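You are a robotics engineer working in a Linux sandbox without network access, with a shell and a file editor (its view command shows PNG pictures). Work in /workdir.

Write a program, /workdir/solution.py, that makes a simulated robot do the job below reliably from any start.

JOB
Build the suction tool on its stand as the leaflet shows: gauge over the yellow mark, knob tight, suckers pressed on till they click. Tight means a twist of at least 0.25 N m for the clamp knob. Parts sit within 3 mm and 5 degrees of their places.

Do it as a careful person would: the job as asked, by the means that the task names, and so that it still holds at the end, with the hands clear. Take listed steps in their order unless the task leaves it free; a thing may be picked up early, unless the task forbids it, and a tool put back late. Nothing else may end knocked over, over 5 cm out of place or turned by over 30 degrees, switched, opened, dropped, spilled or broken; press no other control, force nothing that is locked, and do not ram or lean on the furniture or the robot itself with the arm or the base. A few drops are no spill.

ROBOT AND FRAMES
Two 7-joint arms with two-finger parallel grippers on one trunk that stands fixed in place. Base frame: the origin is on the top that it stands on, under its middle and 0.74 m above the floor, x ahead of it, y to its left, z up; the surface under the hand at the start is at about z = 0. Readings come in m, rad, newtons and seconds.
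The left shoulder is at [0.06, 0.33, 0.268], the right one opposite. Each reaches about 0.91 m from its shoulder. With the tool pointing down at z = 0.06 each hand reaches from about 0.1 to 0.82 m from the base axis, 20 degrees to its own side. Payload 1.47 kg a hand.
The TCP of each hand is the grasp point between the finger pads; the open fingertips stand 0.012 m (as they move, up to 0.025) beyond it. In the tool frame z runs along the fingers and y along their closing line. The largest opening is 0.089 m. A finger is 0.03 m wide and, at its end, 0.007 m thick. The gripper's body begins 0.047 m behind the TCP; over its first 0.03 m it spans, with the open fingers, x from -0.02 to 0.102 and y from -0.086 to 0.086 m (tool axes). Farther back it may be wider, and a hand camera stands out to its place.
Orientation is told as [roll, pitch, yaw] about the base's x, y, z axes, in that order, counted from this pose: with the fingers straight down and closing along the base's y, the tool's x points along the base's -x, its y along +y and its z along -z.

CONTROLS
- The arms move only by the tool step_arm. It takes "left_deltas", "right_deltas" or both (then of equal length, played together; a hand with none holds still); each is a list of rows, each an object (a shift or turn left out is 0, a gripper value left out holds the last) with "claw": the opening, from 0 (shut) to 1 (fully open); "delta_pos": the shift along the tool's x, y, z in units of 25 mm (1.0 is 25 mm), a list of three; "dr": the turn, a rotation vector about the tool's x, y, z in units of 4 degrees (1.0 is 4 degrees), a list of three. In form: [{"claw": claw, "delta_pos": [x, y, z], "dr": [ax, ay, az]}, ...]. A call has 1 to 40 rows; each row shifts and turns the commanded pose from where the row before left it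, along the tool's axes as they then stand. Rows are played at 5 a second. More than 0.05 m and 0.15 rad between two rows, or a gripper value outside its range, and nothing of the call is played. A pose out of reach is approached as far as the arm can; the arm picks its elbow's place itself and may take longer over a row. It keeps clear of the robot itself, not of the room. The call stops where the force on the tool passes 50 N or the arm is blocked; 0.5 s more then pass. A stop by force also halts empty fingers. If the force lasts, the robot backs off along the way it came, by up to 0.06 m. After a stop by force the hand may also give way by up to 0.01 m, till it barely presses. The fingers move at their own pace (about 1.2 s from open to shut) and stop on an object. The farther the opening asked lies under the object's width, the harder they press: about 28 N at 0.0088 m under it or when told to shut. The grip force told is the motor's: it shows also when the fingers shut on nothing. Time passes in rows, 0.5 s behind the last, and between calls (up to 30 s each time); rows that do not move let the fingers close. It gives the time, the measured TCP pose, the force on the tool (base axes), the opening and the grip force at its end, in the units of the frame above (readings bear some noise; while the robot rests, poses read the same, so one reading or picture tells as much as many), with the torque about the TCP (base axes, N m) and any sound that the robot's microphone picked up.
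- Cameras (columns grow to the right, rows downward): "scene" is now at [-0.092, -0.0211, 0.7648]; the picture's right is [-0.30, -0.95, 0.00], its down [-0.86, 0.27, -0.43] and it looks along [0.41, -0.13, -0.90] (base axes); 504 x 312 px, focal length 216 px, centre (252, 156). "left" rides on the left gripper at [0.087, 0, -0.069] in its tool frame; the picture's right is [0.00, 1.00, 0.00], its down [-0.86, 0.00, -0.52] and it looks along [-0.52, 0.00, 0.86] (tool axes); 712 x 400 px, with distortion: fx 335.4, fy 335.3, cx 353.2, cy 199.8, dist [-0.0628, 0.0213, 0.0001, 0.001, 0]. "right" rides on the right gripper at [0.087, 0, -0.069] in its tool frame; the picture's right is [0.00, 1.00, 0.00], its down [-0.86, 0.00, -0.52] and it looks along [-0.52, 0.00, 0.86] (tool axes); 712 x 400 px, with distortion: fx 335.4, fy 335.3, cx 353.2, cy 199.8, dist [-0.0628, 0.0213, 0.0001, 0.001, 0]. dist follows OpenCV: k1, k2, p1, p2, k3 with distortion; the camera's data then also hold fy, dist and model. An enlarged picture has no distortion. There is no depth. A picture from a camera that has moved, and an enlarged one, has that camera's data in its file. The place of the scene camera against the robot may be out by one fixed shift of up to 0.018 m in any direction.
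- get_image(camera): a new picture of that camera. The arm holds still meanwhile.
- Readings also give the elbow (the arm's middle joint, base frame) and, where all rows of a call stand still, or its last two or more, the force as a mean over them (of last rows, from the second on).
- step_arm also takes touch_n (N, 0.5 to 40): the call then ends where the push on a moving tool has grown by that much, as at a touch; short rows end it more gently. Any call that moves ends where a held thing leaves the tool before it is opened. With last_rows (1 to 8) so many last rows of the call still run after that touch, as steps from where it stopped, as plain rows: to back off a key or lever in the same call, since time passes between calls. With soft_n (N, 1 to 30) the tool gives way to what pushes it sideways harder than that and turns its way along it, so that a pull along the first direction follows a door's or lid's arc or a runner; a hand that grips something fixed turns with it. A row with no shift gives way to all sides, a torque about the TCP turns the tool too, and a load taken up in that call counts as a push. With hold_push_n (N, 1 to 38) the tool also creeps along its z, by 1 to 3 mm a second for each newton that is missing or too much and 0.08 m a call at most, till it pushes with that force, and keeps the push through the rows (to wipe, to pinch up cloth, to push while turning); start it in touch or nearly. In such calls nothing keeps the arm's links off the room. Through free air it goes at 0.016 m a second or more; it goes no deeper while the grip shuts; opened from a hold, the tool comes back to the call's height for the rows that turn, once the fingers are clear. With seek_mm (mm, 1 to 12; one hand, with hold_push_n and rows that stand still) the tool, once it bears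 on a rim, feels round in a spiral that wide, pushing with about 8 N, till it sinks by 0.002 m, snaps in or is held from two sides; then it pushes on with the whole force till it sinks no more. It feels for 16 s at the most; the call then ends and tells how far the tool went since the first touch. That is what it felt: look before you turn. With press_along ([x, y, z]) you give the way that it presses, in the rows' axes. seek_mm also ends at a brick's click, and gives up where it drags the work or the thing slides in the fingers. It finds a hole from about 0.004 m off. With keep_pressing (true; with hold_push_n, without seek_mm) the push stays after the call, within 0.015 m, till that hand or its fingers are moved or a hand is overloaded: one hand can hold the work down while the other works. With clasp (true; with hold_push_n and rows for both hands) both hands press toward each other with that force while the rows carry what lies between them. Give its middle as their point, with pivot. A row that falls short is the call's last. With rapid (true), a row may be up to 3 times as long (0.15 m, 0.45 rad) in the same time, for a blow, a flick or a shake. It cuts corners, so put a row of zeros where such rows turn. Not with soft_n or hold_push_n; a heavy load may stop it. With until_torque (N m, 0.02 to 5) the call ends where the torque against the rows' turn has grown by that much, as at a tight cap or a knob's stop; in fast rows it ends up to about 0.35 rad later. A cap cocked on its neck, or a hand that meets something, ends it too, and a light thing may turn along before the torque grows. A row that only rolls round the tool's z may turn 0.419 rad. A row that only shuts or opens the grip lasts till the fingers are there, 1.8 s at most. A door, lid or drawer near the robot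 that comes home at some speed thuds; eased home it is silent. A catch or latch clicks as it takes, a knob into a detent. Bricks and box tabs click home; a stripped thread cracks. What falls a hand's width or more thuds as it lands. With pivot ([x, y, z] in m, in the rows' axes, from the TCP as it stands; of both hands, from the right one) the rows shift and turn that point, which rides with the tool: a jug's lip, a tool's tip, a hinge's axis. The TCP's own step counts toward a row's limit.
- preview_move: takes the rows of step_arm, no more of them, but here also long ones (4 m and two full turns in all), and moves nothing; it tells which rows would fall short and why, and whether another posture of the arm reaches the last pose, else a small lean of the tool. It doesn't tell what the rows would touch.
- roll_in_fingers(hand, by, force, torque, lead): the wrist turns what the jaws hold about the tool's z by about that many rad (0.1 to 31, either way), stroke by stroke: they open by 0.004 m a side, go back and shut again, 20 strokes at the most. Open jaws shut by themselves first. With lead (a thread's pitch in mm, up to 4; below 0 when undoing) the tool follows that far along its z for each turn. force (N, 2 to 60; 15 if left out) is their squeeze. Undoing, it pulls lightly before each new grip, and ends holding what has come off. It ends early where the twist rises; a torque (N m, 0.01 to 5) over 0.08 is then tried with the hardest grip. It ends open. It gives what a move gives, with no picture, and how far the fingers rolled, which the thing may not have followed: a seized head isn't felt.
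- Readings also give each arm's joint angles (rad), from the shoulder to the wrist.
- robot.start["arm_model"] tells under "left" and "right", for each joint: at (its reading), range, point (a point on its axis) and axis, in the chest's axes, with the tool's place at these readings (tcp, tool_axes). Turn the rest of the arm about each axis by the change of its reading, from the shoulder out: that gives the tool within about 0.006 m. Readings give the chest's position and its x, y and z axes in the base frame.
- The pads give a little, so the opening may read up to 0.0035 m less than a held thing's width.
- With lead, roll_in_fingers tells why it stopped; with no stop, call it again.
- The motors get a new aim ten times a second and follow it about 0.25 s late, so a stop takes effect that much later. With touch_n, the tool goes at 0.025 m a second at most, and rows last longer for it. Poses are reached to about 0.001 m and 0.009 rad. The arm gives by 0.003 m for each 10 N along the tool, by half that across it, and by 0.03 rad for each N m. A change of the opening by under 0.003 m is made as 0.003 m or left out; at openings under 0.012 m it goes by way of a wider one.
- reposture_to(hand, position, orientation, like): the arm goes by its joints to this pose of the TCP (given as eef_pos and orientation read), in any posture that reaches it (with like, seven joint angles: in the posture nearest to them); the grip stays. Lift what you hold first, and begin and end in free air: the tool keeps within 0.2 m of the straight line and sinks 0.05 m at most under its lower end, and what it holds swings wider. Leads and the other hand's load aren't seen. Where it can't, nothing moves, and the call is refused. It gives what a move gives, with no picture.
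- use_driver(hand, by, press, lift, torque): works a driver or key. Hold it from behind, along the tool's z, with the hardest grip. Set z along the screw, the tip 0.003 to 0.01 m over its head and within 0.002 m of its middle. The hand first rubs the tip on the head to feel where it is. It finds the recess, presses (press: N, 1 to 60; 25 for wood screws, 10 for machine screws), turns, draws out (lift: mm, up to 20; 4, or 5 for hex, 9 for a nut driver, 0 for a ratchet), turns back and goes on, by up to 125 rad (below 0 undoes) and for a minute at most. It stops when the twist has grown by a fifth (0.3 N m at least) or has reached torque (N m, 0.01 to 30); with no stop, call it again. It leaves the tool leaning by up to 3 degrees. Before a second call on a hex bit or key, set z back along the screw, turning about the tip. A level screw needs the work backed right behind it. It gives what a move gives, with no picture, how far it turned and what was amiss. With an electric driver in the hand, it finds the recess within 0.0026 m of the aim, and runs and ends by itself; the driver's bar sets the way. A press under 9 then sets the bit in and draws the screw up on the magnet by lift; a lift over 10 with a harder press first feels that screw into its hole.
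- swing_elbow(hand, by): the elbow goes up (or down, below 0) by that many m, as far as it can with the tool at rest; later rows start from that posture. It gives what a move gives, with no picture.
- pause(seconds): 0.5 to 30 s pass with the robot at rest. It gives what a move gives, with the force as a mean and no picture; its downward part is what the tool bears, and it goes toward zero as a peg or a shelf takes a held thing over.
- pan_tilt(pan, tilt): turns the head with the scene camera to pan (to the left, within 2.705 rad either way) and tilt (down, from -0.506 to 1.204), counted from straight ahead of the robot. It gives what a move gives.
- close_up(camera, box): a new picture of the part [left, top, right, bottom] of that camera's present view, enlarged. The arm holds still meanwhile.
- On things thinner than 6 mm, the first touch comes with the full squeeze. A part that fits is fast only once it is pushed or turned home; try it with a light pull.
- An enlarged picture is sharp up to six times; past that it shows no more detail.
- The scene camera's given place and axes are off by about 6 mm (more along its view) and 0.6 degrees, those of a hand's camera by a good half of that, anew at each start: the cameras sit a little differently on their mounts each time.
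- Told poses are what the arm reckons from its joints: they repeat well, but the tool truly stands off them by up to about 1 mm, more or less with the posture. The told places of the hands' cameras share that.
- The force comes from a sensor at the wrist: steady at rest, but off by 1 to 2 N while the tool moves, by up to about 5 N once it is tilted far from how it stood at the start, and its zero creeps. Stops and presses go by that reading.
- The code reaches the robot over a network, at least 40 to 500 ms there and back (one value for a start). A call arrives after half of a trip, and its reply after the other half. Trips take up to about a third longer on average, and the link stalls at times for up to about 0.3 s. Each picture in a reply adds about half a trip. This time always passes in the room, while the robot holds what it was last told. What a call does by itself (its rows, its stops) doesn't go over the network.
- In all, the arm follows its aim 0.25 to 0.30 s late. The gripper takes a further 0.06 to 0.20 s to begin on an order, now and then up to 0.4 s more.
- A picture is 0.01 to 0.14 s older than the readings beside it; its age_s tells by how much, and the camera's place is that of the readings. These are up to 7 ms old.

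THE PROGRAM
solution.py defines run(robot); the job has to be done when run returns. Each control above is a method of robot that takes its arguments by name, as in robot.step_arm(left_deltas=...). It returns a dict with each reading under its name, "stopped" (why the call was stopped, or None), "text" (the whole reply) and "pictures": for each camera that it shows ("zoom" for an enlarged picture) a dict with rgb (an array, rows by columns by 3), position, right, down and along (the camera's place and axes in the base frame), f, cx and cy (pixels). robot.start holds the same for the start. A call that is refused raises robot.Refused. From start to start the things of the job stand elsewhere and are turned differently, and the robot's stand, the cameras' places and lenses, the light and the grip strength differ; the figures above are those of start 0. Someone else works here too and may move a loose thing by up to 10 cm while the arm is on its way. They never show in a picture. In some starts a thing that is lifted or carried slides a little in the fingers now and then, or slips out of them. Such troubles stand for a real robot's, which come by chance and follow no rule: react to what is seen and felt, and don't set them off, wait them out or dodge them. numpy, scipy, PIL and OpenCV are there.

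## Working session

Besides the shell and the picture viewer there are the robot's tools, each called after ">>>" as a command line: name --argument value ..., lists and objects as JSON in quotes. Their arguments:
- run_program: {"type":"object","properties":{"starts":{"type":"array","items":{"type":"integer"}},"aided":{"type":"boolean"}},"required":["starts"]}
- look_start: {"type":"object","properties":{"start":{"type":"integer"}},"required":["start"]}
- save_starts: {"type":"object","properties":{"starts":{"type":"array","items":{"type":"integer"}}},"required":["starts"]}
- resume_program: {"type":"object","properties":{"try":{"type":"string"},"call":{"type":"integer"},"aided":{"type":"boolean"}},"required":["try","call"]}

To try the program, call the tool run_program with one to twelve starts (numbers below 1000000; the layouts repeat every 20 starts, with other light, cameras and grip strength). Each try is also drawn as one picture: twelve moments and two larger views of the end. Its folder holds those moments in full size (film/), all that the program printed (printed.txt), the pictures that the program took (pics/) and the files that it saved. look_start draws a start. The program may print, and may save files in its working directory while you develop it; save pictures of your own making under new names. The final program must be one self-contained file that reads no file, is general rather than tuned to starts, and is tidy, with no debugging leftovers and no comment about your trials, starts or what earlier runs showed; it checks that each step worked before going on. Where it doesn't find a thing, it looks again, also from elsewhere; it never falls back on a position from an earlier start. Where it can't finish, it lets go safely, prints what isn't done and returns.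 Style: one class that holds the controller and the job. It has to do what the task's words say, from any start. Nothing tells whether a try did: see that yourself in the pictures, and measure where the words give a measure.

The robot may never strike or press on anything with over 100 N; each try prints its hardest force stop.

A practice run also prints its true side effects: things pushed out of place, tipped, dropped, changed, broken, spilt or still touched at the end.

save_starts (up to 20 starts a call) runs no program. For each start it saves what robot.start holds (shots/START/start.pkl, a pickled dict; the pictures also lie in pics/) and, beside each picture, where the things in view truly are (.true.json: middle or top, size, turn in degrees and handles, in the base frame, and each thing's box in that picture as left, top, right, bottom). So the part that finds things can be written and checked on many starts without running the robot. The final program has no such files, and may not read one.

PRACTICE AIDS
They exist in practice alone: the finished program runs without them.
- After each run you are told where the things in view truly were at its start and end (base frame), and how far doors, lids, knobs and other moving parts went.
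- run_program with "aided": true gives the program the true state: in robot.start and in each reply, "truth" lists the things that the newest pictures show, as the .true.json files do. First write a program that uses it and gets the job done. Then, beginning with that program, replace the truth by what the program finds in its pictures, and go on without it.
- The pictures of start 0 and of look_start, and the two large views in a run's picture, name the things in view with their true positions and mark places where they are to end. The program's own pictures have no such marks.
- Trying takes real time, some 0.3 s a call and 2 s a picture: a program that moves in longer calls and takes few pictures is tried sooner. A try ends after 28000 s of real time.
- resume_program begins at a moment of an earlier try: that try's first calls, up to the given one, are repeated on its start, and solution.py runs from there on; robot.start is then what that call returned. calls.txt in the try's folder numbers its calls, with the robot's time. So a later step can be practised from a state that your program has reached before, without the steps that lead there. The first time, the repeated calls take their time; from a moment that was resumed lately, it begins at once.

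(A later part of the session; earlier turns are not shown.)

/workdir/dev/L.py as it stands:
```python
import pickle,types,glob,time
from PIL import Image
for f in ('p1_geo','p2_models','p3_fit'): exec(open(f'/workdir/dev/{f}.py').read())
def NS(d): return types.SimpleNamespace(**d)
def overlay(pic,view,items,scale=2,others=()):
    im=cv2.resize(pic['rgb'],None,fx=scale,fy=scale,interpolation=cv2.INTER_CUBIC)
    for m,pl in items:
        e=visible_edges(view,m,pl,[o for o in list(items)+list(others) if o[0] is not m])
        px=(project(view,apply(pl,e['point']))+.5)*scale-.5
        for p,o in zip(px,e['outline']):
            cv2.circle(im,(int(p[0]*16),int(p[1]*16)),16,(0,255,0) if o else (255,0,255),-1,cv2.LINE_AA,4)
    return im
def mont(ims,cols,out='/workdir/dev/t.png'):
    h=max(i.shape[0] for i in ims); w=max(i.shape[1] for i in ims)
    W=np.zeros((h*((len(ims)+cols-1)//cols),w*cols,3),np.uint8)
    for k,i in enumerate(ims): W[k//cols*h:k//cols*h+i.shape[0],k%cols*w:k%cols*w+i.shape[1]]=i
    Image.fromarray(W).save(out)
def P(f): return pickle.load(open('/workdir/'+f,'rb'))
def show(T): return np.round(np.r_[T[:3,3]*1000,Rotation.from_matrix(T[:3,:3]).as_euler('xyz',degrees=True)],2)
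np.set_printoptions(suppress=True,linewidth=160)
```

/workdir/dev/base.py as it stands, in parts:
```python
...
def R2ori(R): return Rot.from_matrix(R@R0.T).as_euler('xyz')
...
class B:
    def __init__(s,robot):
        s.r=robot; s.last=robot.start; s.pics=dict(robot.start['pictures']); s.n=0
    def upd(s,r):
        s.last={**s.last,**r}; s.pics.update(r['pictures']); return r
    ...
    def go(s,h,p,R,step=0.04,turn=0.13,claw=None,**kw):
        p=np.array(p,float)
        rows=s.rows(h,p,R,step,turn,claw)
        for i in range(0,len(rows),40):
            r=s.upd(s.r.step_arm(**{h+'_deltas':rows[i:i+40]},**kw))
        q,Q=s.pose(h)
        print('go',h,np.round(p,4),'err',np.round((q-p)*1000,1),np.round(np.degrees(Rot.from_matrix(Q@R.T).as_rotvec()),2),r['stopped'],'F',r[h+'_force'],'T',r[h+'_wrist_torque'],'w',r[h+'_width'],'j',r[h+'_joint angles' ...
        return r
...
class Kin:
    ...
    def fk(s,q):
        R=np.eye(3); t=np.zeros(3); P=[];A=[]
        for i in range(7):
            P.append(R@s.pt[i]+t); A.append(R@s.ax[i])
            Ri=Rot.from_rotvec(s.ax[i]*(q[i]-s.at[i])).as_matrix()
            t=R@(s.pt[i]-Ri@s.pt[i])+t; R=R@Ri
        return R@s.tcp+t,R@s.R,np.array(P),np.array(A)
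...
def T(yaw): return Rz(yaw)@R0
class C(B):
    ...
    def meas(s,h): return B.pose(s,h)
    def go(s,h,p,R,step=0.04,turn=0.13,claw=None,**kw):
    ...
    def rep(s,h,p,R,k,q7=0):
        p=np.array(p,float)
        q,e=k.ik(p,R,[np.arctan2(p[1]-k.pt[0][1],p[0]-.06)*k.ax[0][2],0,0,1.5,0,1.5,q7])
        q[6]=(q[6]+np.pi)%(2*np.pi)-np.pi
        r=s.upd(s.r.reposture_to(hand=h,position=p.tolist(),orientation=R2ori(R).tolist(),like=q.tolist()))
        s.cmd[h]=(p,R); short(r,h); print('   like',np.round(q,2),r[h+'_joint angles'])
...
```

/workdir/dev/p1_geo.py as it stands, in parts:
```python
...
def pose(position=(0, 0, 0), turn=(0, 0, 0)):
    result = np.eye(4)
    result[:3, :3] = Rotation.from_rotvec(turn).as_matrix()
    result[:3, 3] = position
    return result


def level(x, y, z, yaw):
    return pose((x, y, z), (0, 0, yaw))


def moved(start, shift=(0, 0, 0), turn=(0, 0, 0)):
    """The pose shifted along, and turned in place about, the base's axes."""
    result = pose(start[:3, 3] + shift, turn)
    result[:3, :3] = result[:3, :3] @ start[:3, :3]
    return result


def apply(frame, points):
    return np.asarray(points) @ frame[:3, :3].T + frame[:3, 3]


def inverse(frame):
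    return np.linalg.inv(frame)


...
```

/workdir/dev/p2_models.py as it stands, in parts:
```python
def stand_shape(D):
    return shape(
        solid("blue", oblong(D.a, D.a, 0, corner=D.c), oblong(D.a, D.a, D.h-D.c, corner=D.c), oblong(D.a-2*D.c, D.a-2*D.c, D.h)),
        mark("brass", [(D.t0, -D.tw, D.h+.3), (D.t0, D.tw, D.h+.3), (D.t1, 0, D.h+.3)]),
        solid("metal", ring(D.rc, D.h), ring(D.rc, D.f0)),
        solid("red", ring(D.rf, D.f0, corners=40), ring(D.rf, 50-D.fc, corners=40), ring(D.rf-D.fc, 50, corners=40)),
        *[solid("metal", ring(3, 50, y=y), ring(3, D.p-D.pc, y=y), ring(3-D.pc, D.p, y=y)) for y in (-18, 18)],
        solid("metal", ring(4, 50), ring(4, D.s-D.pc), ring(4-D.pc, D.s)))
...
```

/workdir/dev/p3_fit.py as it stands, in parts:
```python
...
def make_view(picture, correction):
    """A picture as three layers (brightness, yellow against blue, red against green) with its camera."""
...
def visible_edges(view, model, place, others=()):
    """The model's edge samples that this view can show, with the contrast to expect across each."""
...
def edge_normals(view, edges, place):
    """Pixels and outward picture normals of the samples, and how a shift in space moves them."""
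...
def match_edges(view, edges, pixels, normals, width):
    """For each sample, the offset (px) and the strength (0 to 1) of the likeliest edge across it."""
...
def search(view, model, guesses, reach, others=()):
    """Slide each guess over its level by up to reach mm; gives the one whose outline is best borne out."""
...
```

View /workdir/dev/t.png

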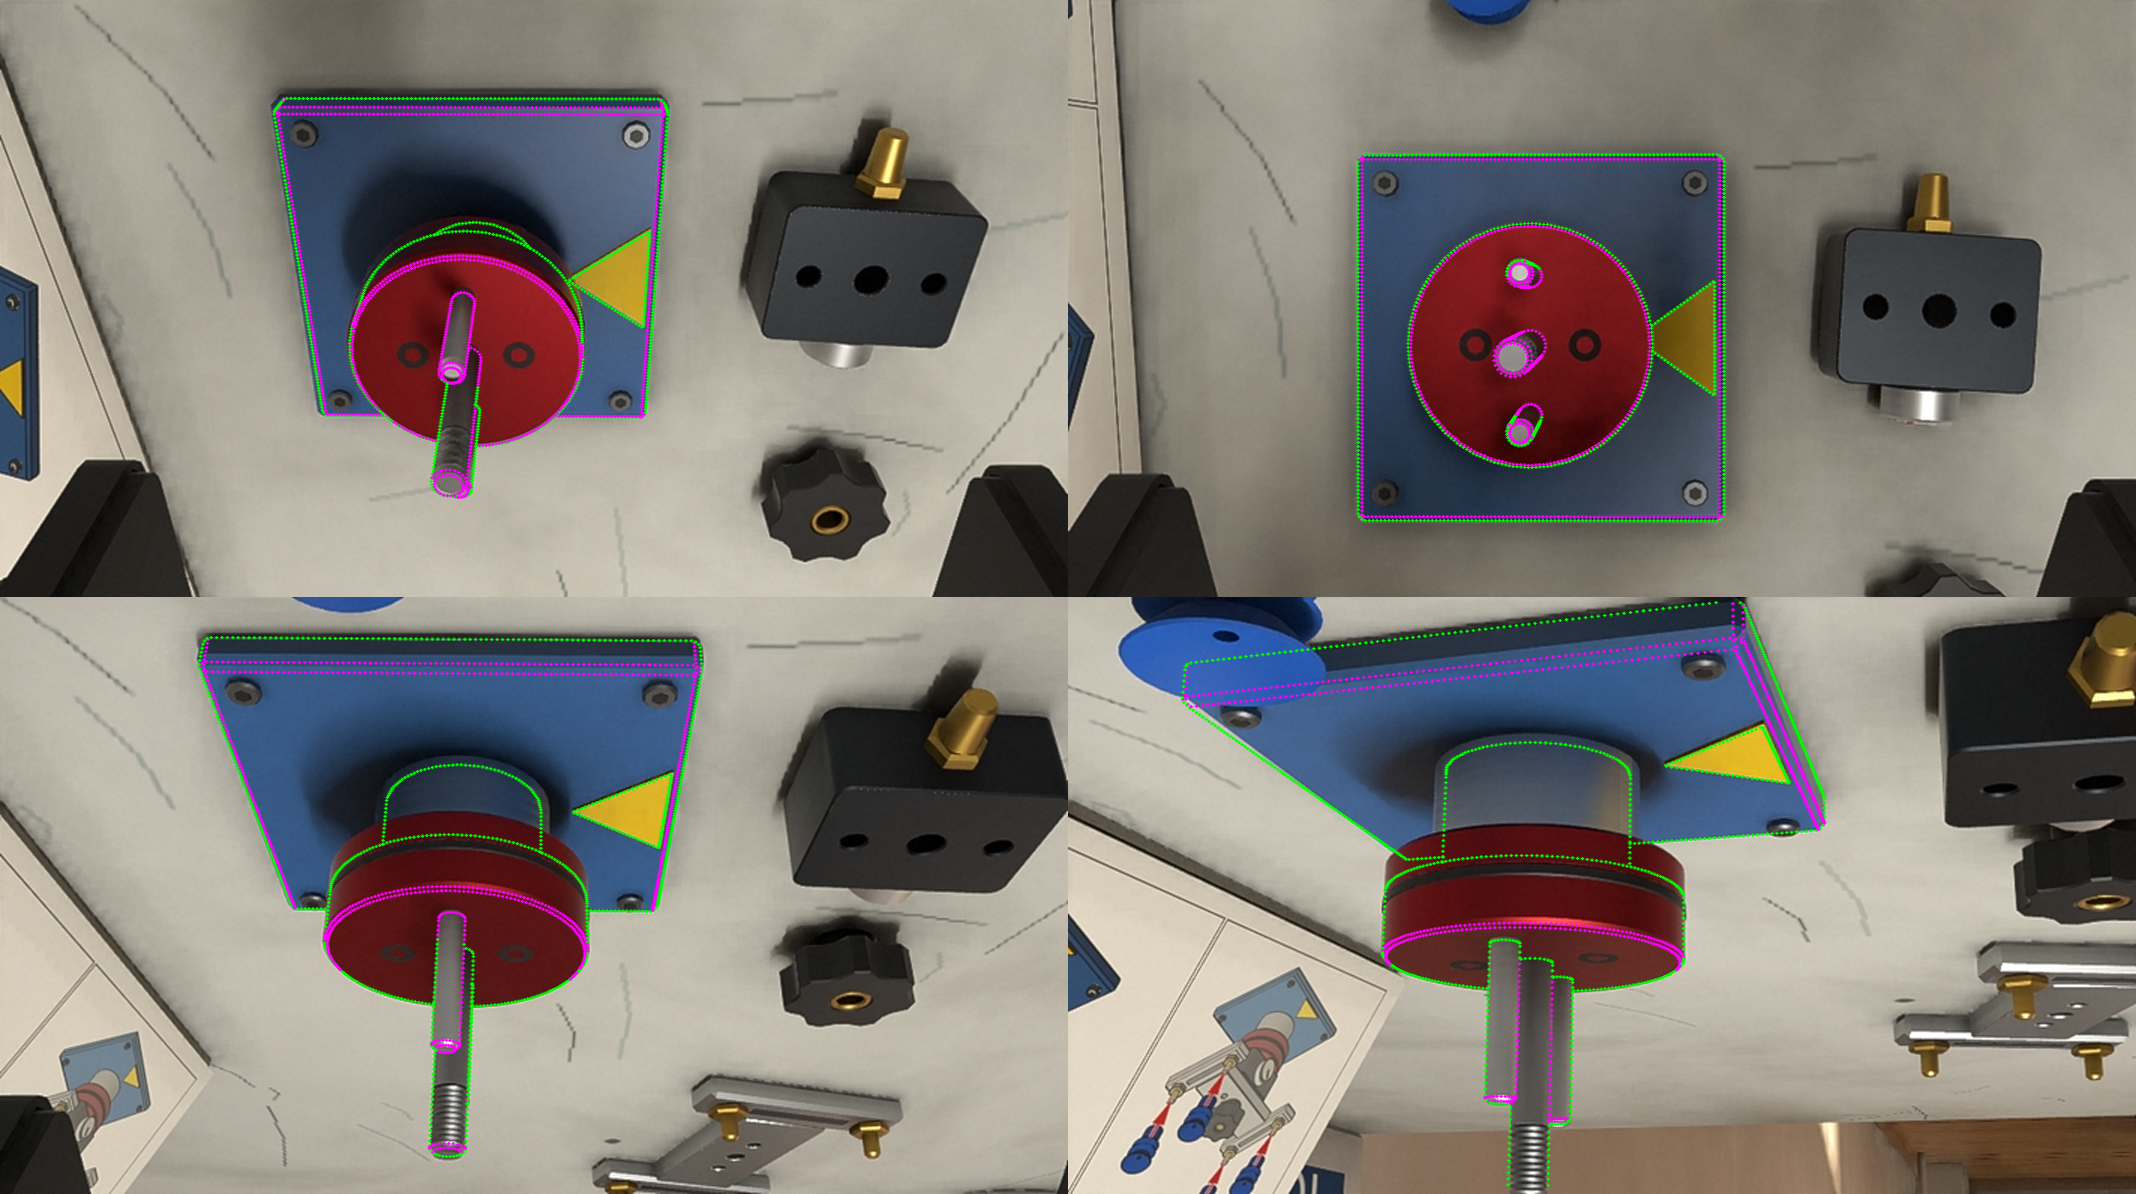

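```bash
cd /workdir; cat > dev/dims.py <<'E'
exec(open('/workdir/dev/L.py').read())
from scipy.spatial import cKDTree
def bundle(objs,X,freeX=True,iters=14,w0=5,fixed=()):
    # objs: list of dict(name,fn,D,pose,pics)
    for o in objs: o['dv']=[np.zeros(6) for _ in o['pics']]; o['views']=[make_view(p,X) for p in o['pics']]; o['D0']=dict(o['D'])
    for it,w in enumerate(np.geomspace(w0,1.2,iters)):
        n=6; 
        for o in objs:
            o['keys']=[k for k in o['D'] if (o['name'],k) not in fixed]
            o['i']=n; n+=3+len(o['keys'])+6*len(o['pics'])
        H=np.zeros((n,n)); g=np.zeros(n)
        H[:6,:6]+=np.diag(1/np.array([5e-3]*3+[.01]*3)**2) if freeX else np.eye(6)*1e16
        for o in objs:
            m=o['fn'](NS(o['D'])); i=o['i']; nk=len(o['keys'])
            key=lambda m: np.c_[m['point'],np.abs(m['step'])]
            trees=[]
            for k in o['keys']:
                e=1e-4; m2=o['fn'](NS({**o['D'],k:o['D'][k]-e})); trees.append((cKDTree(key(m2)),m2['point'],-e))
            H[i:i+3,i:i+3]+=np.eye(3)*1e2
            for j,k in enumerate(o['keys']):
                s=2.0 if o['D0'][k]>2 else 0.5 if o['D0'][k]>.4 else .1
                H[i+3+j,i+3+j]+=1/s**2; g[i+3+j]-=(o['D'][k]-o['D0'][k])/s**2
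            o['sh']=[]
            for a,v in enumerate(o['views']):
                v['camera']=v['told']@X
                pl=moved(o['pose'],o['dv'][a][:3],o['dv'][a][3:])
                e=visible_edges(v,m,pl); px,nr,pull=edge_normals(v,e,pl); off,st=match_edges(v,e,px,nr,w)
                J=np.zeros((len(px),n)); lever=e['point']@pl[:3,:3].T; C=v['camera']
                J[:,:3]=-pull@C[:3,:3]; J[:,3:6]=-np.cross(lever+pl[:3,3]-C[:3,3],pull)@C[:3,:3]
                J[:,i:i+2]=pull[:,:2]; J[:,i+2]=np.cross(lever,pull)[:,2]
                for j,(t,pts,eps) in enumerate(trees):
                    d,ix=t.query(key(e)); dp=(pts[ix]-e['point'])/eps; dp[d>2e-5]=0
                    J[:,i+3+j]=np.sum(dp@pl[:3,:3].T*pull,1)
                b=i+3+nk+6*a; J[:,b:b+3]=pull; J[:,b+3:b+6]=np.cross(lever,pull)
                W=e['weight']*st/(1+(off/w)**2)**2/(2*w*w)*2
                H+=(J.T*W)@J; g+=J.T@(W*off)
                pr=1/np.array([4e-4]*3+[.002]*3)**2; H[b:b+6,b:b+6]+=np.diag(pr); g[b:b+6]-=pr*o['dv'][a]
                o['sh'].append(round(np.average(st/(1+(off/2)**4),weights=e['weight']*e['outline']),2))
        d=np.linalg.solve(H,g); S=np.sqrt(np.diag(np.linalg.inv(H)))
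        X=X@pose(d[:3],d[3:6])
        for o in objs:
            i=o['i']; nk=len(o['keys']); o['pose']=moved(o['pose'],(d[i],d[i+1],0),(0,0,d[i+2]))
            for j,k in enumerate(o['keys']): o['D'][k]=max(.05,o['D'][k]+d[i+3+j])
            for a in range(len(o['pics'])): o['dv'][a]+=d[i+3+nk+6*a:][:6]
            o['S']={k:S[i+3+j] for j,k in enumerate(o['keys'])}
    print('X',show(X))
    for o in objs:
        print(o['name'],show(o['pose']),o['sh']); print('  ',' '.join(f"{k}={v:.2f}({o['S'].get(k,0):.2f})" for k,v in o['D'].items()))
        print('   dv',[np.round(x[:3]*1000,1).tolist() for x in o['dv']])
    return X
def ovs(o,scale=1.5):
    m=o['fn'](NS(o['D']))
    return [overlay(p,v,[(m,moved(o['pose'],d[:3],d[3:]))],scale) for p,v,d in zip(o['pics'],o['views'],o['dv'])]
E
cat > dev/t.py <<'E'
exec(open('/workdir/dev/dims.py').read())
X=pose((-2.4e-3,2.05e-3,7.9e-3),np.radians([0.17,-0.04,-0.46]))
g=lambda n,k:[P(f'runs/005_start0/{n}{i}.pkl') for i in range(k)]
stand_D.update(f0=30,rc=22,c=2.5,h=10)
objs=[dict(name='stand',fn=stand_shape,D=stand_D,pose=level(.3397,-.1001,0,np.pi),pics=g('stand',5)),
dict(name='block',fn=block_shape,D=block_D,pose=level(.226,-.109,0,86*DEG),pics=g('block',3)),
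dict(name='knob',fn=knob_shape,D=knob_D,pose=level(.221,-.012,0,-170*DEG),pics=g('knob',2)),
dict(name='frame',fn=frame_shape,D=frame_D,pose=level(.227,.183,0,-19*DEG),pics=g('frame',3)),
dict(name='sucker',fn=sucker_shape,D=sucker_D,pose=level(.354,-.205,0,0),pics=g('suck',2))]
for o in objs[1:]:
    m=o['fn'](NS(o['D'])); v=make_view(o['pics'][0],X)
    gs=[moved(o['pose'],turn=(0,0,a*DEG)) for a in (range(0,52,4) if o['name']=='knob' else [0])]
    o['pose'],sh=fit(v,m,search(v,m,gs,5 if o['name']!='frame' else 80),[3,3,0,0,0,5]); print(show(o['pose']),sh)
X=bundle(objs,X)
pickle.dump(X,open('dev/X0.pkl','wb'))
a=[ovs(o) for o in objs]
mont([a[0][2],a[1][0],a[1][2],a[2][0],a[3][0],a[3][1],a[4][0],a[4][1]],2)
E
python3 dev/t.py
```

```text
[ 225.97 -109.23    0.      0.      0.     86.3 ] 0.6904627508568053
[ 220.07  -13.48    0.      0.      0.   -135.47] 0.2955384871195871
[226.27 181.78   0.     0.     0.   -18.29] 0.5114678904387612
[ 353.92 -206.09    0.      0.      0.     -3.03] 0.6752715715955636
X [-2.42  3.85  1.88  0.46 -0.13 -0.3 ]
stand [340.23 -98.8    0.     0.     0.   179.92] [np.float64(0.72), np.float64(0.87), np.float64(0.83), np.float64(0.76), np.float64(0.68)]
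   a=112.62(0.09) c=1.87(0.02) h=6.85(0.03) t0=53.46(0.05) tw=17.67(0.09) t1=28.78(0.14) rc=22.66(0.03) f0=30.23(0.03) rf=32.14(0.03) fc=1.04(0.03) p=82.85(0.07) pc=0.93(0.05) s=100.42(0.08)
   dv [[0.1, -0.7, 0.2], [-0.1, -0.8, -0.2], [0.1, 0.6, -0.4], [-0.8, -0.0, -0.3], [0.8, 0.9, -0.4]]
block [ 225.95 -108.31    0.      0.      0.     86.16] [np.float64(0.74), np.float64(0.84), np.float64(0.83)]
   w=45.08(0.06) l=57.21(0.07) c=4.19(0.06) h=23.72(0.04) r1=3.67(0.02) r0=5.05(0.02) gr=11.25(0.04) g0=23.40(0.05) g1=32.88(0.05) hr=7.17(0.03) h1=26.71(0.06) s0=5.07(0.04) s1=3.82(0.04) sl=40.54(0.07)
   dv [[-0.2, -0.5, 0.7], [-0.3, 0.0, 1.1], [0.4, 0.5, 0.2]]
knob [ 220.87  -11.82    0.      0.      0.   -137.89] [np.float64(0.76), np.float64(0.92)]
   a=0.13(0.00) b=0.39(0.00) r0=21.55(0.04) r1=18.43(0.03) z0=8.55(0.15) z1=20.64(0.15) hub=11.35(0.16) br=6.27(0.02) bz=20.81(0.15) bi=4.01(0.02)
   dv [[0.3, 0.2, 0.0], [-0.3, -0.2, 0.2]]
frame [226.66 181.9    0.     0.     0.   -18.53] [np.float64(0.85), np.float64(0.72), np.float64(0.78)]
   w=39.69(0.06) l=97.01(0.15) h=10.78(0.06) r1=3.58(0.04) r0=4.87(0.04) y=60.09(0.08) bl=89.89(0.13) bw=18.58(0.04) c=0.07(0.02) bh=11.00(0.05) sl=46.91(0.11) sw=6.13(0.03) x=34.69(0.05) hr=7.99(0.02) hh=14.84(0.06) nr=3.50(0.02) nh=24.95(0.08) nc=1.21(0.05)
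   dv [[-0.6, 0.2, 0.0], [0.4, 0.2, -0.0], [0.2, -0.5, 0.2]]
sucker [ 354.59 -205.04    0.      0.      0.     -3.84] [np.float64(0.89), np.float64(0.86)]
   n=9.24(0.03) nz=10.00(2.00) z1=13.94(0.04) r1=13.84(0.03) t=0.05(0.02) z2=20.13(0.05) r2=14.34(0.03) c0=23.02(0.07) r=15.40(0.03) z=29.06(0.06) t2=0.08(0.03)
   dv [[0.0, -0.1, -0.0], [-0.0, 0.1, 0.2]]
```

View /workdir/dev/t.png

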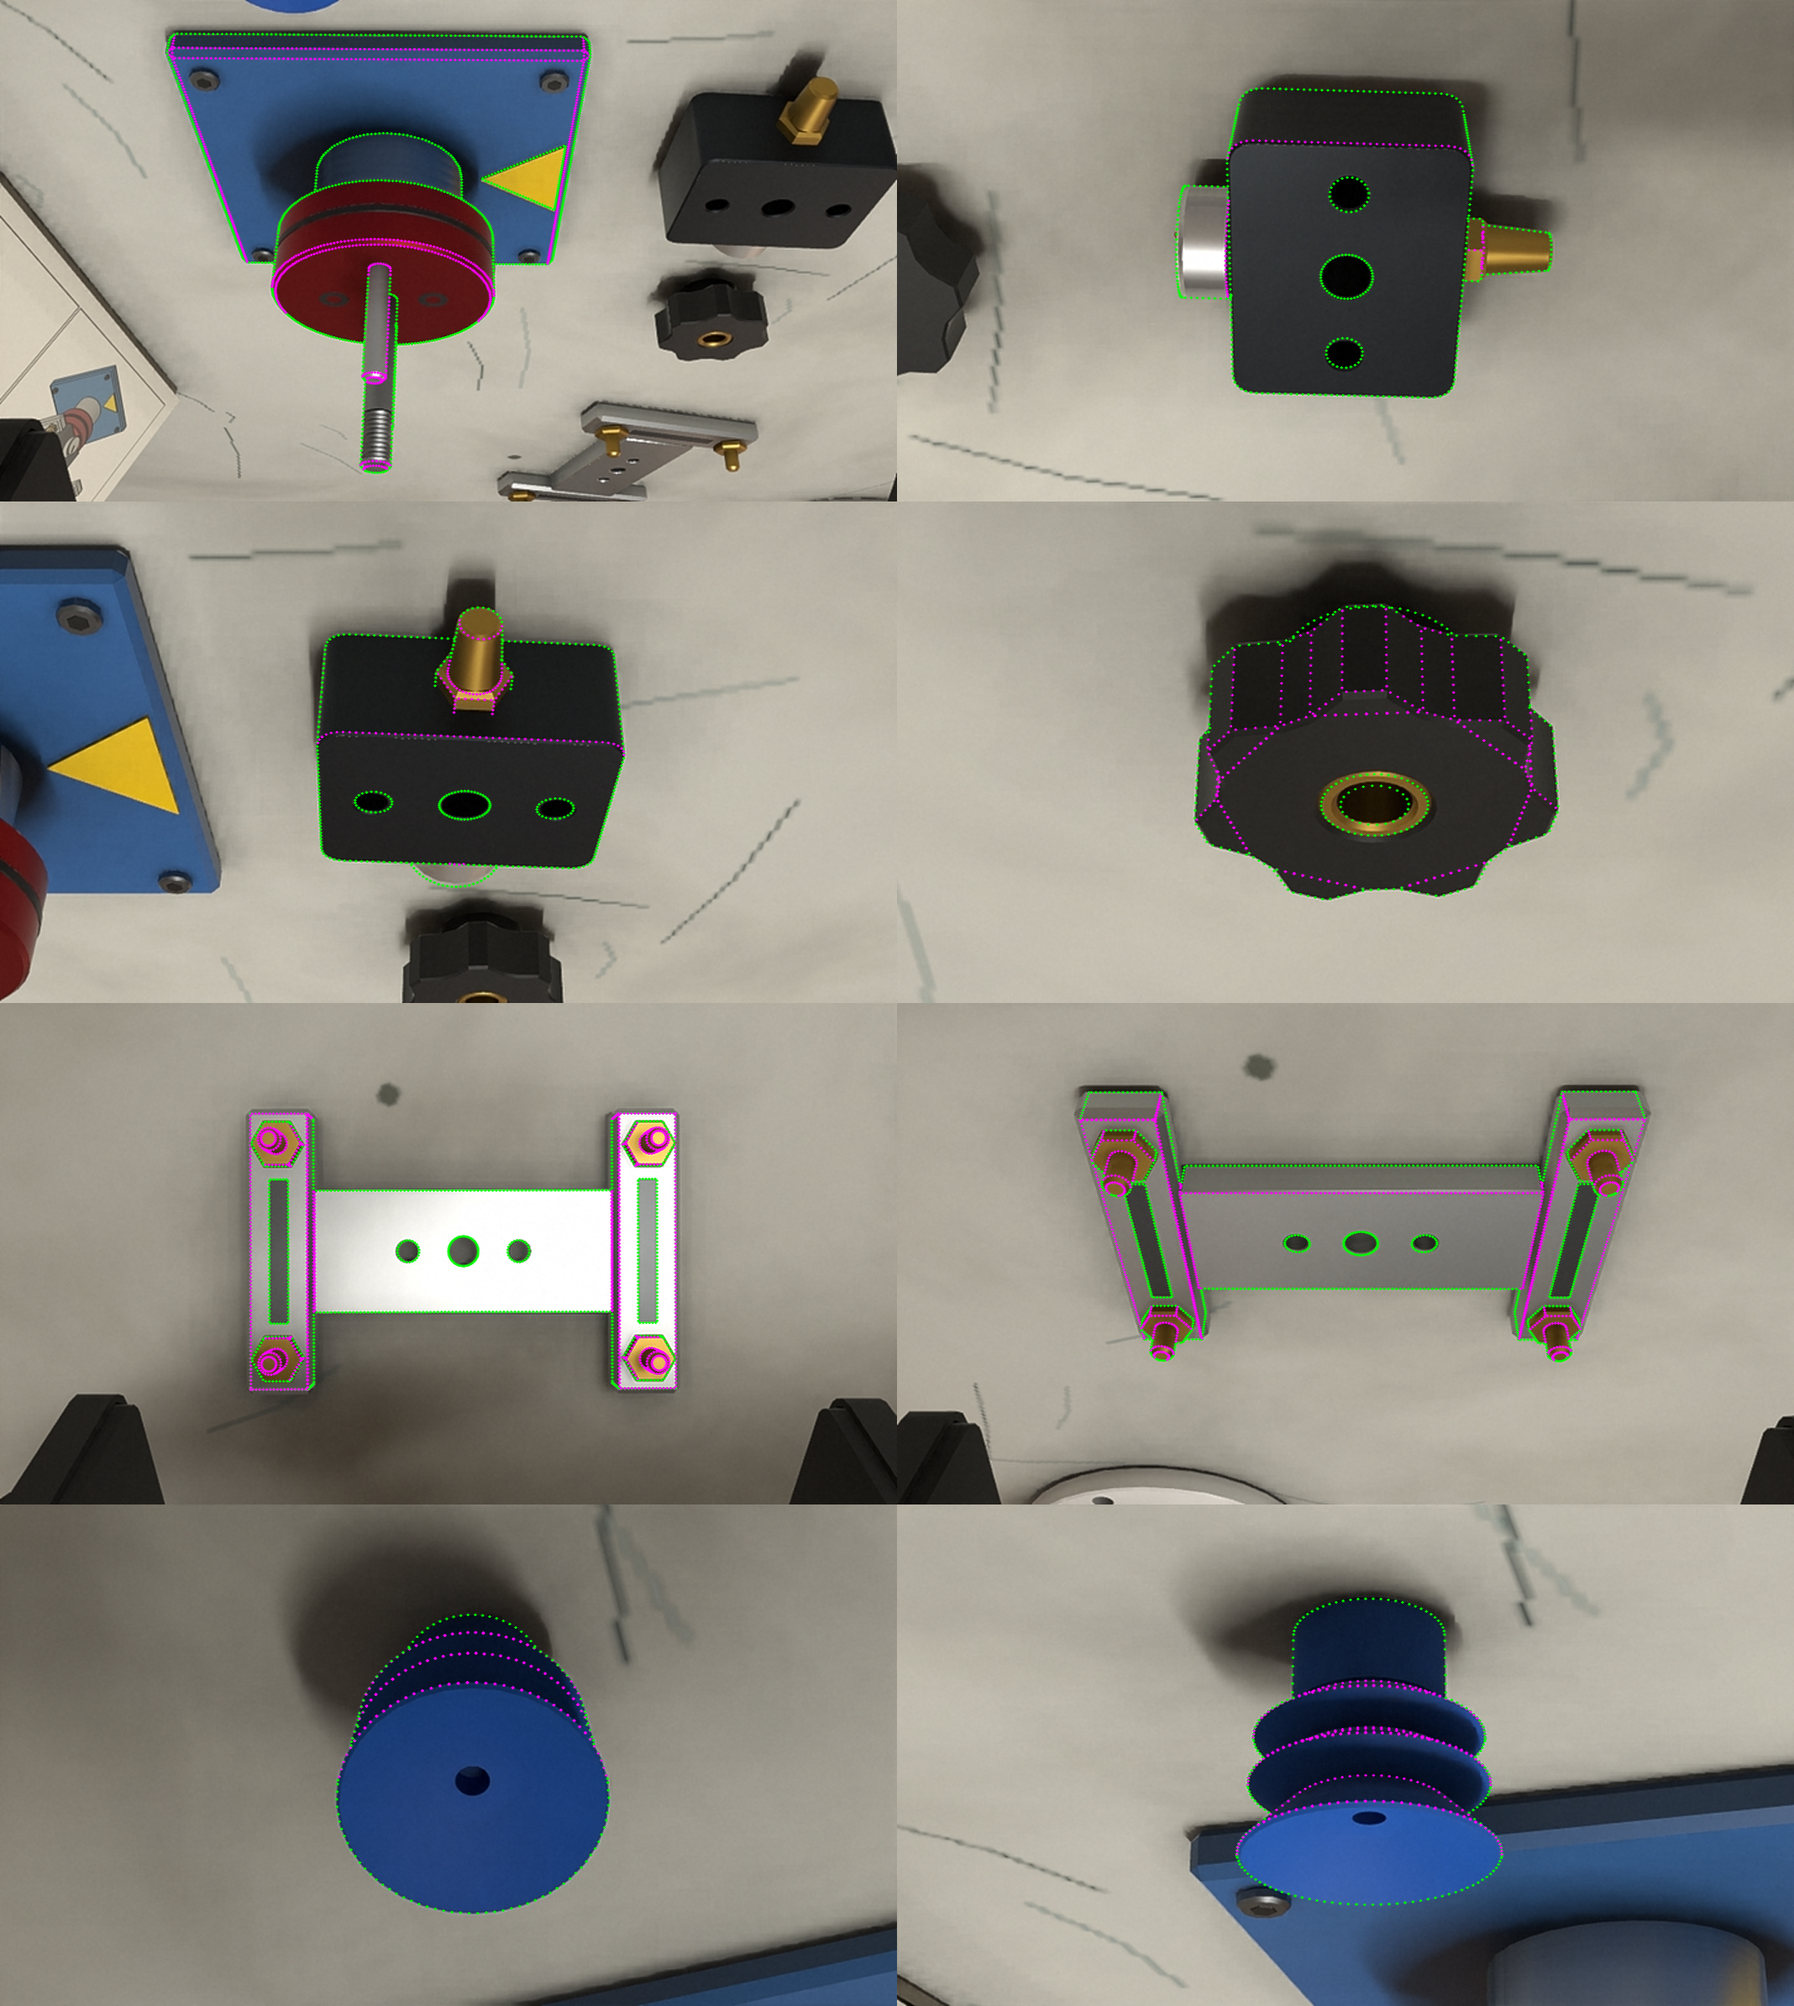

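```bash
cd /workdir; python3 - <<'E'
import re
s=open('dev/dims.py').read()
s=s.replace("def bundle(objs,X,freeX=True,iters=14,w0=5,fixed=()):","def bundle(objs,X,freeX=True,iters=14,w0=5,fixed=(),sf=0.03):\n    fs=0")
s=s.replace("n=6; ","n=7")
s=s.replace("        for o in objs:\n            m=o['fn'](NS(o['D'])); i=","        H[6,6]+=1/sf**2; g[6]-=fs/sf**2\n        for o in objs:\n            m=o['fn'](NS(o['D'])); i=")
s=s.replace("v['camera']=v['told']@X\n","v['camera']=v['told']@X; v['f']=o['pics'][a]['f']*(1+fs)\n")
s=s.replace("                J[:,i:i+2]=","                J[:,6]=np.sum((px-v['centre'])*nr,1)\n                J[:,i:i+2]=")
s=s.replace("X=X@pose(d[:3],d[3:6])","X=X@pose(d[:3],d[3:6]); fs+=d[6]")
s=s.replace("print('X',show(X))","print('X',show(X),'fs',fs,S[:7])")
s=s.replace("o['sh'].append(round(np.average(st/(1+(off/2)**4),weights=e['weight']*e['outline']),2))","o['sh'].append(round(float(np.average(st/(1+(off/2)**4),weights=e['weight']*e['outline'])),2))")
open('dev/dims.py','w').write(s)
E
cat > dev/t.py <<'E'
exec(open('/workdir/dev/dims.py').read())
X=pose((-2.4e-3,2.05e-3,7.9e-3),np.radians([0.17,-0.04,-0.46]))
g=lambda n,k:[P(f'runs/005_start0/{n}{i}.pkl') for i in range(k)]
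print([ (p['f'],p['cx'],p['cy'],np.round(np.linalg.norm(p['position']-[.34,-.1,.03]),3)) for p in g('stand',5)])
stand_D.update(f0=30,rc=22,c=2,h=8)
objs=[dict(name='stand',fn=stand_shape,D=stand_D,pose=level(.3397,-.1001,0,np.pi),pics=g('stand',5)),
dict(name='block',fn=block_shape,D=block_D,pose=level(.226,-.109,0,86*DEG),pics=g('block',3)),
dict(name='sucker',fn=sucker_shape,D=sucker_D,pose=level(.354,-.205,0,0),pics=g('suck',2))]
X=bundle(objs,X,fixed=[('stand','a'),('block','l'),('block','h'),('sucker','r')],iters=20,w0=8)
E
python3 dev/t.py
```

```text
[(607.3, 358.9, 196.5, np.float64(0.267)), (658.9, 355.0, 196.3, np.float64(0.282)), (757.1, 361.7, 194.8, np.float64(0.289)), (757.5, 356.9, 197.2, np.float64(0.277)), (984.9, 352.4, 198.1, np.float64(0.321))]
X [-2.93  2.84  6.45  0.27 -0.07 -0.4 ] fs -0.0004491707405265956 [0.00046856 0.00028982 0.00061872 0.00075627 0.0013026  0.00138568 0.00233063]
stand [340.09 -98.86   0.     0.     0.   179.97] [0.72, 0.87, 0.83, 0.78, 0.7]
   a=110.00(0.00) c=1.27(0.03) h=7.58(0.03) t0=52.57(0.04) tw=17.53(0.08) t1=28.07(0.13) rc=22.46(0.03) f0=30.24(0.03) rf=31.58(0.02) fc=1.04(0.03) p=82.19(0.07) pc=0.96(0.05) s=99.37(0.08)
   dv [[0.1, -0.8, 0.1], [-0.1, -0.9, 0.5], [0.1, 0.6, -0.5], [-1.0, 0.2, -0.7], [0.8, 0.9, -0.5]]
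block [ 226.17 -108.2     0.      0.      0.     86.26] [0.75, 0.87, 0.77]
   w=44.13(0.03) l=56.00(0.00) c=3.98(0.06) h=24.00(0.00) r1=3.74(0.02) r0=4.96(0.02) gr=10.99(0.04) g0=23.00(0.04) g1=32.28(0.04) hr=7.02(0.03) h1=26.35(0.06) s0=4.93(0.04) s1=3.82(0.04) sl=39.89(0.05)
   dv [[-0.3, -0.4, 0.2], [-0.1, -0.1, 1.2], [0.5, 0.4, -0.3]]
sucker [ 354.64 -206.11    0.      0.      0.     -3.8 ] [0.89, 0.86]
   n=9.00(0.02) nz=10.00(2.00) z1=13.64(0.03) r1=13.50(0.02) t=0.05(0.01) z2=19.63(0.04) r2=13.99(0.02) c0=22.46(0.06) r=15.00(0.00) z=28.40(0.04) t2=0.14(0.03)
   dv [[0.1, 0.3, 1.0], [-0.1, -0.3, 1.0]]
```

```bash
cd /workdir; cat > dev/e2.py <<'E'
def czoom(b,h,Pt,half):
    p,R=b.meas(h); c=p+R@np.array([.087,0,-.069])
    ax=R@np.array([[0,1,0],[-.857,0,-.516],[-.516,0,.857]]).T
    l=(np.array(Pt)-c)@ax; u,v=353+335*l[:2]/l[2]+[0,-153]
    hh=min(200,half*335/l[2]); hw=hh*1.78
    u=np.clip(u,hw,712-hw); v=np.clip(v,hh,400-hh)
    return b.r.close_up(camera=h,box=[int(round(x)) for x in (u-hw,v-hh,u+hw,v+hh)])['pictures']['zoom']
def run(robot):
    import io,contextlib
    b=C(robot); out={}
    ks={h:Kin(robot.start,h) for h in ('left','right')}
    def park(h):
        p,R=b.cmd[h]; b.go(h,[p[0],p[1],0.45],R)
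        q=np.array([0.5,-0.25,0,0.95,0,2.44,0])
        p,R,_,_=ks[h].fk(q)
        r=b.upd(robot.reposture_to(hand=h,position=p.tolist(),orientation=R2ori(R).tolist(),like=q.tolist())); b.cmd[h]=(p,R)
    S=np.array([.34,-.1,.04])
    with contextlib.redirect_stdout(io.StringIO()):
      for h in ('left','right'): park(h)
      for h,yaws in (('right',(90,180,270,350)),('left',(-100,-190,90,0))):
        out[h]=[]
        for y in yaws:
            R=T(np.radians(y)); cam=R[:,0]
            b.rep(h,S+[0,0,.32]+cam*.08*(abs(y)<150 or abs(y)>200),R,ks[h]); out[h].append(czoom(b,h,S,.085))
            b.go(h,S+[0,0,.18]+R[:,1]*.03*(abs(y)<50 or 150<abs(y)<200 or y>300),R); out[h].append(czoom(b,h,S,.085))
            b.go(h,S+[0,0,.10],R); out[h].append(czoom(b,h,S,.075))
            b.go(h,S+[0,0,.32],R)
        park(h)
    pickle.dump(out,open('cal.pkl','wb'))
    print([(p['f'],p['cx'],p['cy'],p['rgb'].shape) for p in out['right'][:3]])
E
cat dev/base.py dev/e2.py > solution.py
```

```text
(no output)
```

>>> run_program --starts '[0,20]' --aided true

```text
start 0: the program ran to its end; ended at 80 s after 64 calls; force stops 0; side effects: none; picture: runs/018_start0/film.png
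truly, at the start (base frame, m): ejector block middle [0.226, -0.112, 0.012], turned 176.0 degrees; suction frame middle [0.227, 0.183, 0.012], turned 71.0 degrees; clamp knob middle [0.221, -0.012, 0.011], turned -170.0 degrees; bellows sucker middle [0.129, -0.191, 0.015], turned 158.0 degrees; bellows sucker middle [0.354, -0.205, 0.015], turned -139.0 degrees; bellows sucker middle [0.197, -0.349, 0.015], turned -138.0 degrees; bellows sucker middle [0.24, -0.228, 0.015], turned 93.0 degrees; leaflet middle [0.56, -0.112, 0.133], turned -86.0 degrees
truly, at the end (base frame, m): ejector block middle [0.226, -0.112, 0.012], turned 176.0 degrees; suction frame middle [0.227, 0.183, 0.012], turned 71.0 degrees; clamp knob middle [0.221, -0.012, 0.011], turned -170.0 degrees; bellows sucker middle [0.129, -0.191, 0.015], turned 158.0 degrees; bellows sucker middle [0.354, -0.205, 0.015], turned -139.0 degrees; bellows sucker middle [0.197, -0.349, 0.015], turned -138.0 degrees; bellows sucker middle [0.24, -0.228, 0.015], turned 93.0 degrees
[(972.5, 360.0, 332.5, (398, 712, 3)), (584.1, 358.1, 324.2, (398, 712, 3)), (487.2, 357.9, 230.4, (398, 712, 3))]

start 20: the program ran to its end; ended at 93 s after 64 calls; force stops 0; side effects: none; picture: runs/018_start20/film.png
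truly, at the start (base frame, m): ejector block middle [0.226, -0.112, 0.012], turned 176.0 degrees; suction frame middle [0.227, 0.183, 0.012], turned 71.0 degrees; clamp knob middle [0.221, -0.012, 0.011], turned -170.0 degrees; bellows sucker middle [0.129, -0.191, 0.015], turned 158.0 degrees; bellows sucker middle [0.354, -0.205, 0.015], turned -139.0 degrees; bellows sucker middle [0.197, -0.349, 0.015], turned -138.0 degrees; bellows sucker middle [0.24, -0.228, 0.015], turned 93.0 degrees; leaflet middle [0.56, -0.112, 0.133], turned -86.0 degrees
truly, at the end (base frame, m): ejector block middle [0.226, -0.112, 0.012], turned 176.0 degrees; suction frame middle [0.227, 0.183, 0.012], turned 71.0 degrees; clamp knob middle [0.221, -0.012, 0.011], turned -170.0 degrees; bellows sucker middle [0.129, -0.191, 0.015], turned 158.0 degrees; bellows sucker middle [0.354, -0.205, 0.015], turned -139.0 degrees; bellows sucker middle [0.197, -0.349, 0.015], turned -138.0 degrees; bellows sucker middle [0.24, -0.228, 0.015], turned 93.0 degrees
[(972.5, 354.1, 329.4, (398, 712, 3)), (586.8, 359.0, 325.8, (398, 712, 3)), (485.4, 357.9, 232.7, (398, 712, 3))]
```

```bash
cd /workdir; cat > dev/t.py <<'E'
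exec(open('/workdir/dev/dims.py').read())
stand_D.update(f0=30,rc=22,c=1.5,h=8,fc=1,p=82,s=99,t0=52.5,tw=17.5,pc=1)
ims=[]
for st in (0,20):
  c=P(f'runs/018_start{st}/cal.pkl')
  for h in ('right','left'):
    m=stand_shape(NS(stand_D)); S=level(.34,-.1,0,np.pi); A=[];pts=m['corners'][::9]
    for p in c[h]:
        v=make_view(p,np.eye(4)); g=search(v,m,[S],14); pl,sh=fit(v,m,g,[5,5,8,1,1,3],reach=3)
        A.append((v['told'],apply(inverse(v['told'])@pl,pts)))
    r=least_squares(lambda x: np.concatenate([apply(T@pose(x[:3],x[3:6]),q)-apply(level(x[6],x[7],0,x[8]),pts) for T,q in A]).ravel(),[0]*6+[.34,-.1,np.pi],loss='soft_l1',f_scale=5e-4)
    X=pose(r.x[:3],r.x[3:6]); print(st,h,show(X),r.x[6:],np.std(r.fun)*1000)
    o=dict(name='stand',fn=stand_shape,D=dict(stand_D),pose=level(r.x[6],r.x[7],0,r.x[8]),pics=c[h])
    X=bundle([o],X,iters=6,w0=3,fixed=[('stand','a')])
    a=ovs(o,1); ims+=a[:3]
mont(ims,3)
E
python3 dev/t.py
```

```text
0 right [-3.    3.05  6.32  0.4   0.   -0.43] [ 0.33989166 -0.10048808  3.14388216] 0.31577435477767324
X [-3.03  3.26  7.49  0.49  0.   -0.4 ] fs -0.0034428210669008546 [0.00033848 0.00022055 0.0003091  0.000632   0.00156752 0.00286001 0.00101601]
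stand [ 339.86 -100.57    0.      0.      0.   -179.89] [0.78, 0.81, 0.82, 0.81, 0.79, 0.78, 0.78, 0.81, 0.83, 0.81, 0.85, 0.82]
   a=110.00(0.00) c=1.46(0.02) h=7.67(0.06) t0=52.44(0.02) tw=17.34(0.04) t1=28.09(0.07) rc=22.00(2.00) f0=28.32(0.10) rf=31.21(0.02) fc=0.59(0.02) p=81.95(0.07) pc=1.04(0.03) s=98.62(0.08)
   dv [[-0.1, -0.4, -0.7], [0.2, 0.1, -0.1], [0.1, 0.5, 0.1], [0.7, -0.3, 0.0], [-0.2, 0.1, -0.1], [-0.4, 0.0, 0.1], [-0.0, -0.0, -0.4], [-0.1, 0.1, 0.1], [0.0, -0.2, 0.3], [-0.3, -0.1, 0.1], [-0.1, -0.1, 0.4], [0.2, 0.3, 0.3]]
0 left [ 0.24  3.02  1.23 -0.01 -0.03  0.09] [ 0.33900666 -0.10030906  3.14092968] 0.32782447039145657
X [ 0.17  2.92  2.4   0.01 -0.03  0.13] fs -0.00410748698007651 [0.00034661 0.00022633 0.00032117 0.00065105 0.00159579 0.00286305 0.00105125]
stand [ 338.98 -100.3     0.      0.      0.    179.94] [0.79, 0.8, 0.8, 0.77, 0.75, 0.76, 0.78, 0.78, 0.8, 0.8, 0.83, 0.8]
   a=110.00(0.00) c=1.38(0.02) h=7.58(0.06) t0=52.54(0.02) tw=17.33(0.04) t1=28.14(0.08) rc=22.00(2.00) f0=28.05(0.10) rf=31.25(0.02) fc=0.60(0.02) p=81.91(0.07) pc=1.02(0.03) s=98.60(0.08)
   dv [[-0.2, -0.3, -0.5], [-0.1, 0.4, -0.0], [-0.0, 0.2, 0.1], [0.6, -0.6, 0.0], [-0.1, 0.3, -0.1], [-0.1, 0.0, 0.5], [-0.0, -0.2, -0.9], [0.0, 0.0, 0.1], [-0.4, 0.4, -0.2], [0.0, 0.1, 0.1], [0.0, -0.1, 0.3], [0.3, -0.1, 0.6]]
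20 right [-1.14 -4.03  2.79 -0.09  0.12  0.28] [ 0.34001049 -0.10048775  3.14021392] 0.24991519802196543
X [-1.16 -4.08  3.51 -0.05  0.12  0.3 ] fs -0.0024211723803711296 [0.00035744 0.00022384 0.00032136 0.00063776 0.00157733 0.00282444 0.00104465]
stand [ 339.96 -100.49    0.      0.      0.    179.91] [0.78, 0.82, 0.81, 0.8, 0.78, 0.79, 0.79, 0.83, 0.82, 0.81, 0.86, 0.82]
   a=110.00(0.00) c=1.38(0.02) h=7.57(0.06) t0=52.51(0.02) tw=17.37(0.04) t1=28.11(0.07) rc=22.00(2.00) f0=27.81(0.09) rf=31.14(0.02) fc=0.46(0.02) p=81.75(0.07) pc=1.00(0.03) s=98.53(0.07)
   dv [[-0.0, -0.1, -0.6], [-0.0, -0.1, -0.2], [0.0, 0.2, 0.1], [0.3, -0.1, -0.2], [0.1, 0.2, 0.1], [-0.3, -0.0, 0.2], [-0.0, -0.1, -0.5], [-0.1, 0.1, 0.2], [0.0, -0.1, 0.3], [-0.2, 0.1, -0.1], [0.0, 0.0, 0.4], [0.2, -0.0, 0.4]]
20 left [ 2.48 -2.67 -0.53 -0.13 -0.06 -0.27] [ 0.33975827 -0.10041889  3.14240862] 0.2878874166054779
X [ 2.45 -2.74  0.33 -0.11 -0.06 -0.21] fs -0.0037870405432530144 [0.00036204 0.00022895 0.00032919 0.0006526  0.00159731 0.00285662 0.00106942]
stand [ 339.75 -100.43    0.      0.      0.   -179.99] [0.8, 0.8, 0.81, 0.79, 0.77, 0.76, 0.78, 0.78, 0.8, 0.79, 0.84, 0.81]
   a=110.00(0.00) c=1.33(0.02) h=7.67(0.06) t0=52.58(0.02) tw=17.38(0.04) t1=28.13(0.08) rc=22.00(2.00) f0=28.18(0.09) rf=31.25(0.02) fc=0.58(0.02) p=81.89(0.07) pc=0.98(0.03) s=98.56(0.08)
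   dv [[-0.2, -0.4, -0.4], [-0.1, 0.0, 0.3], [0.1, -0.2, 0.3], [0.4, -0.2, -0.3], [0.2, 0.2, 0.3], [0.0, 0.3, 0.3], [-0.3, 0.0, -0.8], [-0.0, -0.1, 0.1], [-0.0, 0.4, -0.0], [-0.3, 0.0, -0.1], [-0.2, -0.1, 0.2], [0.3, 0.2, 0.2]]
```

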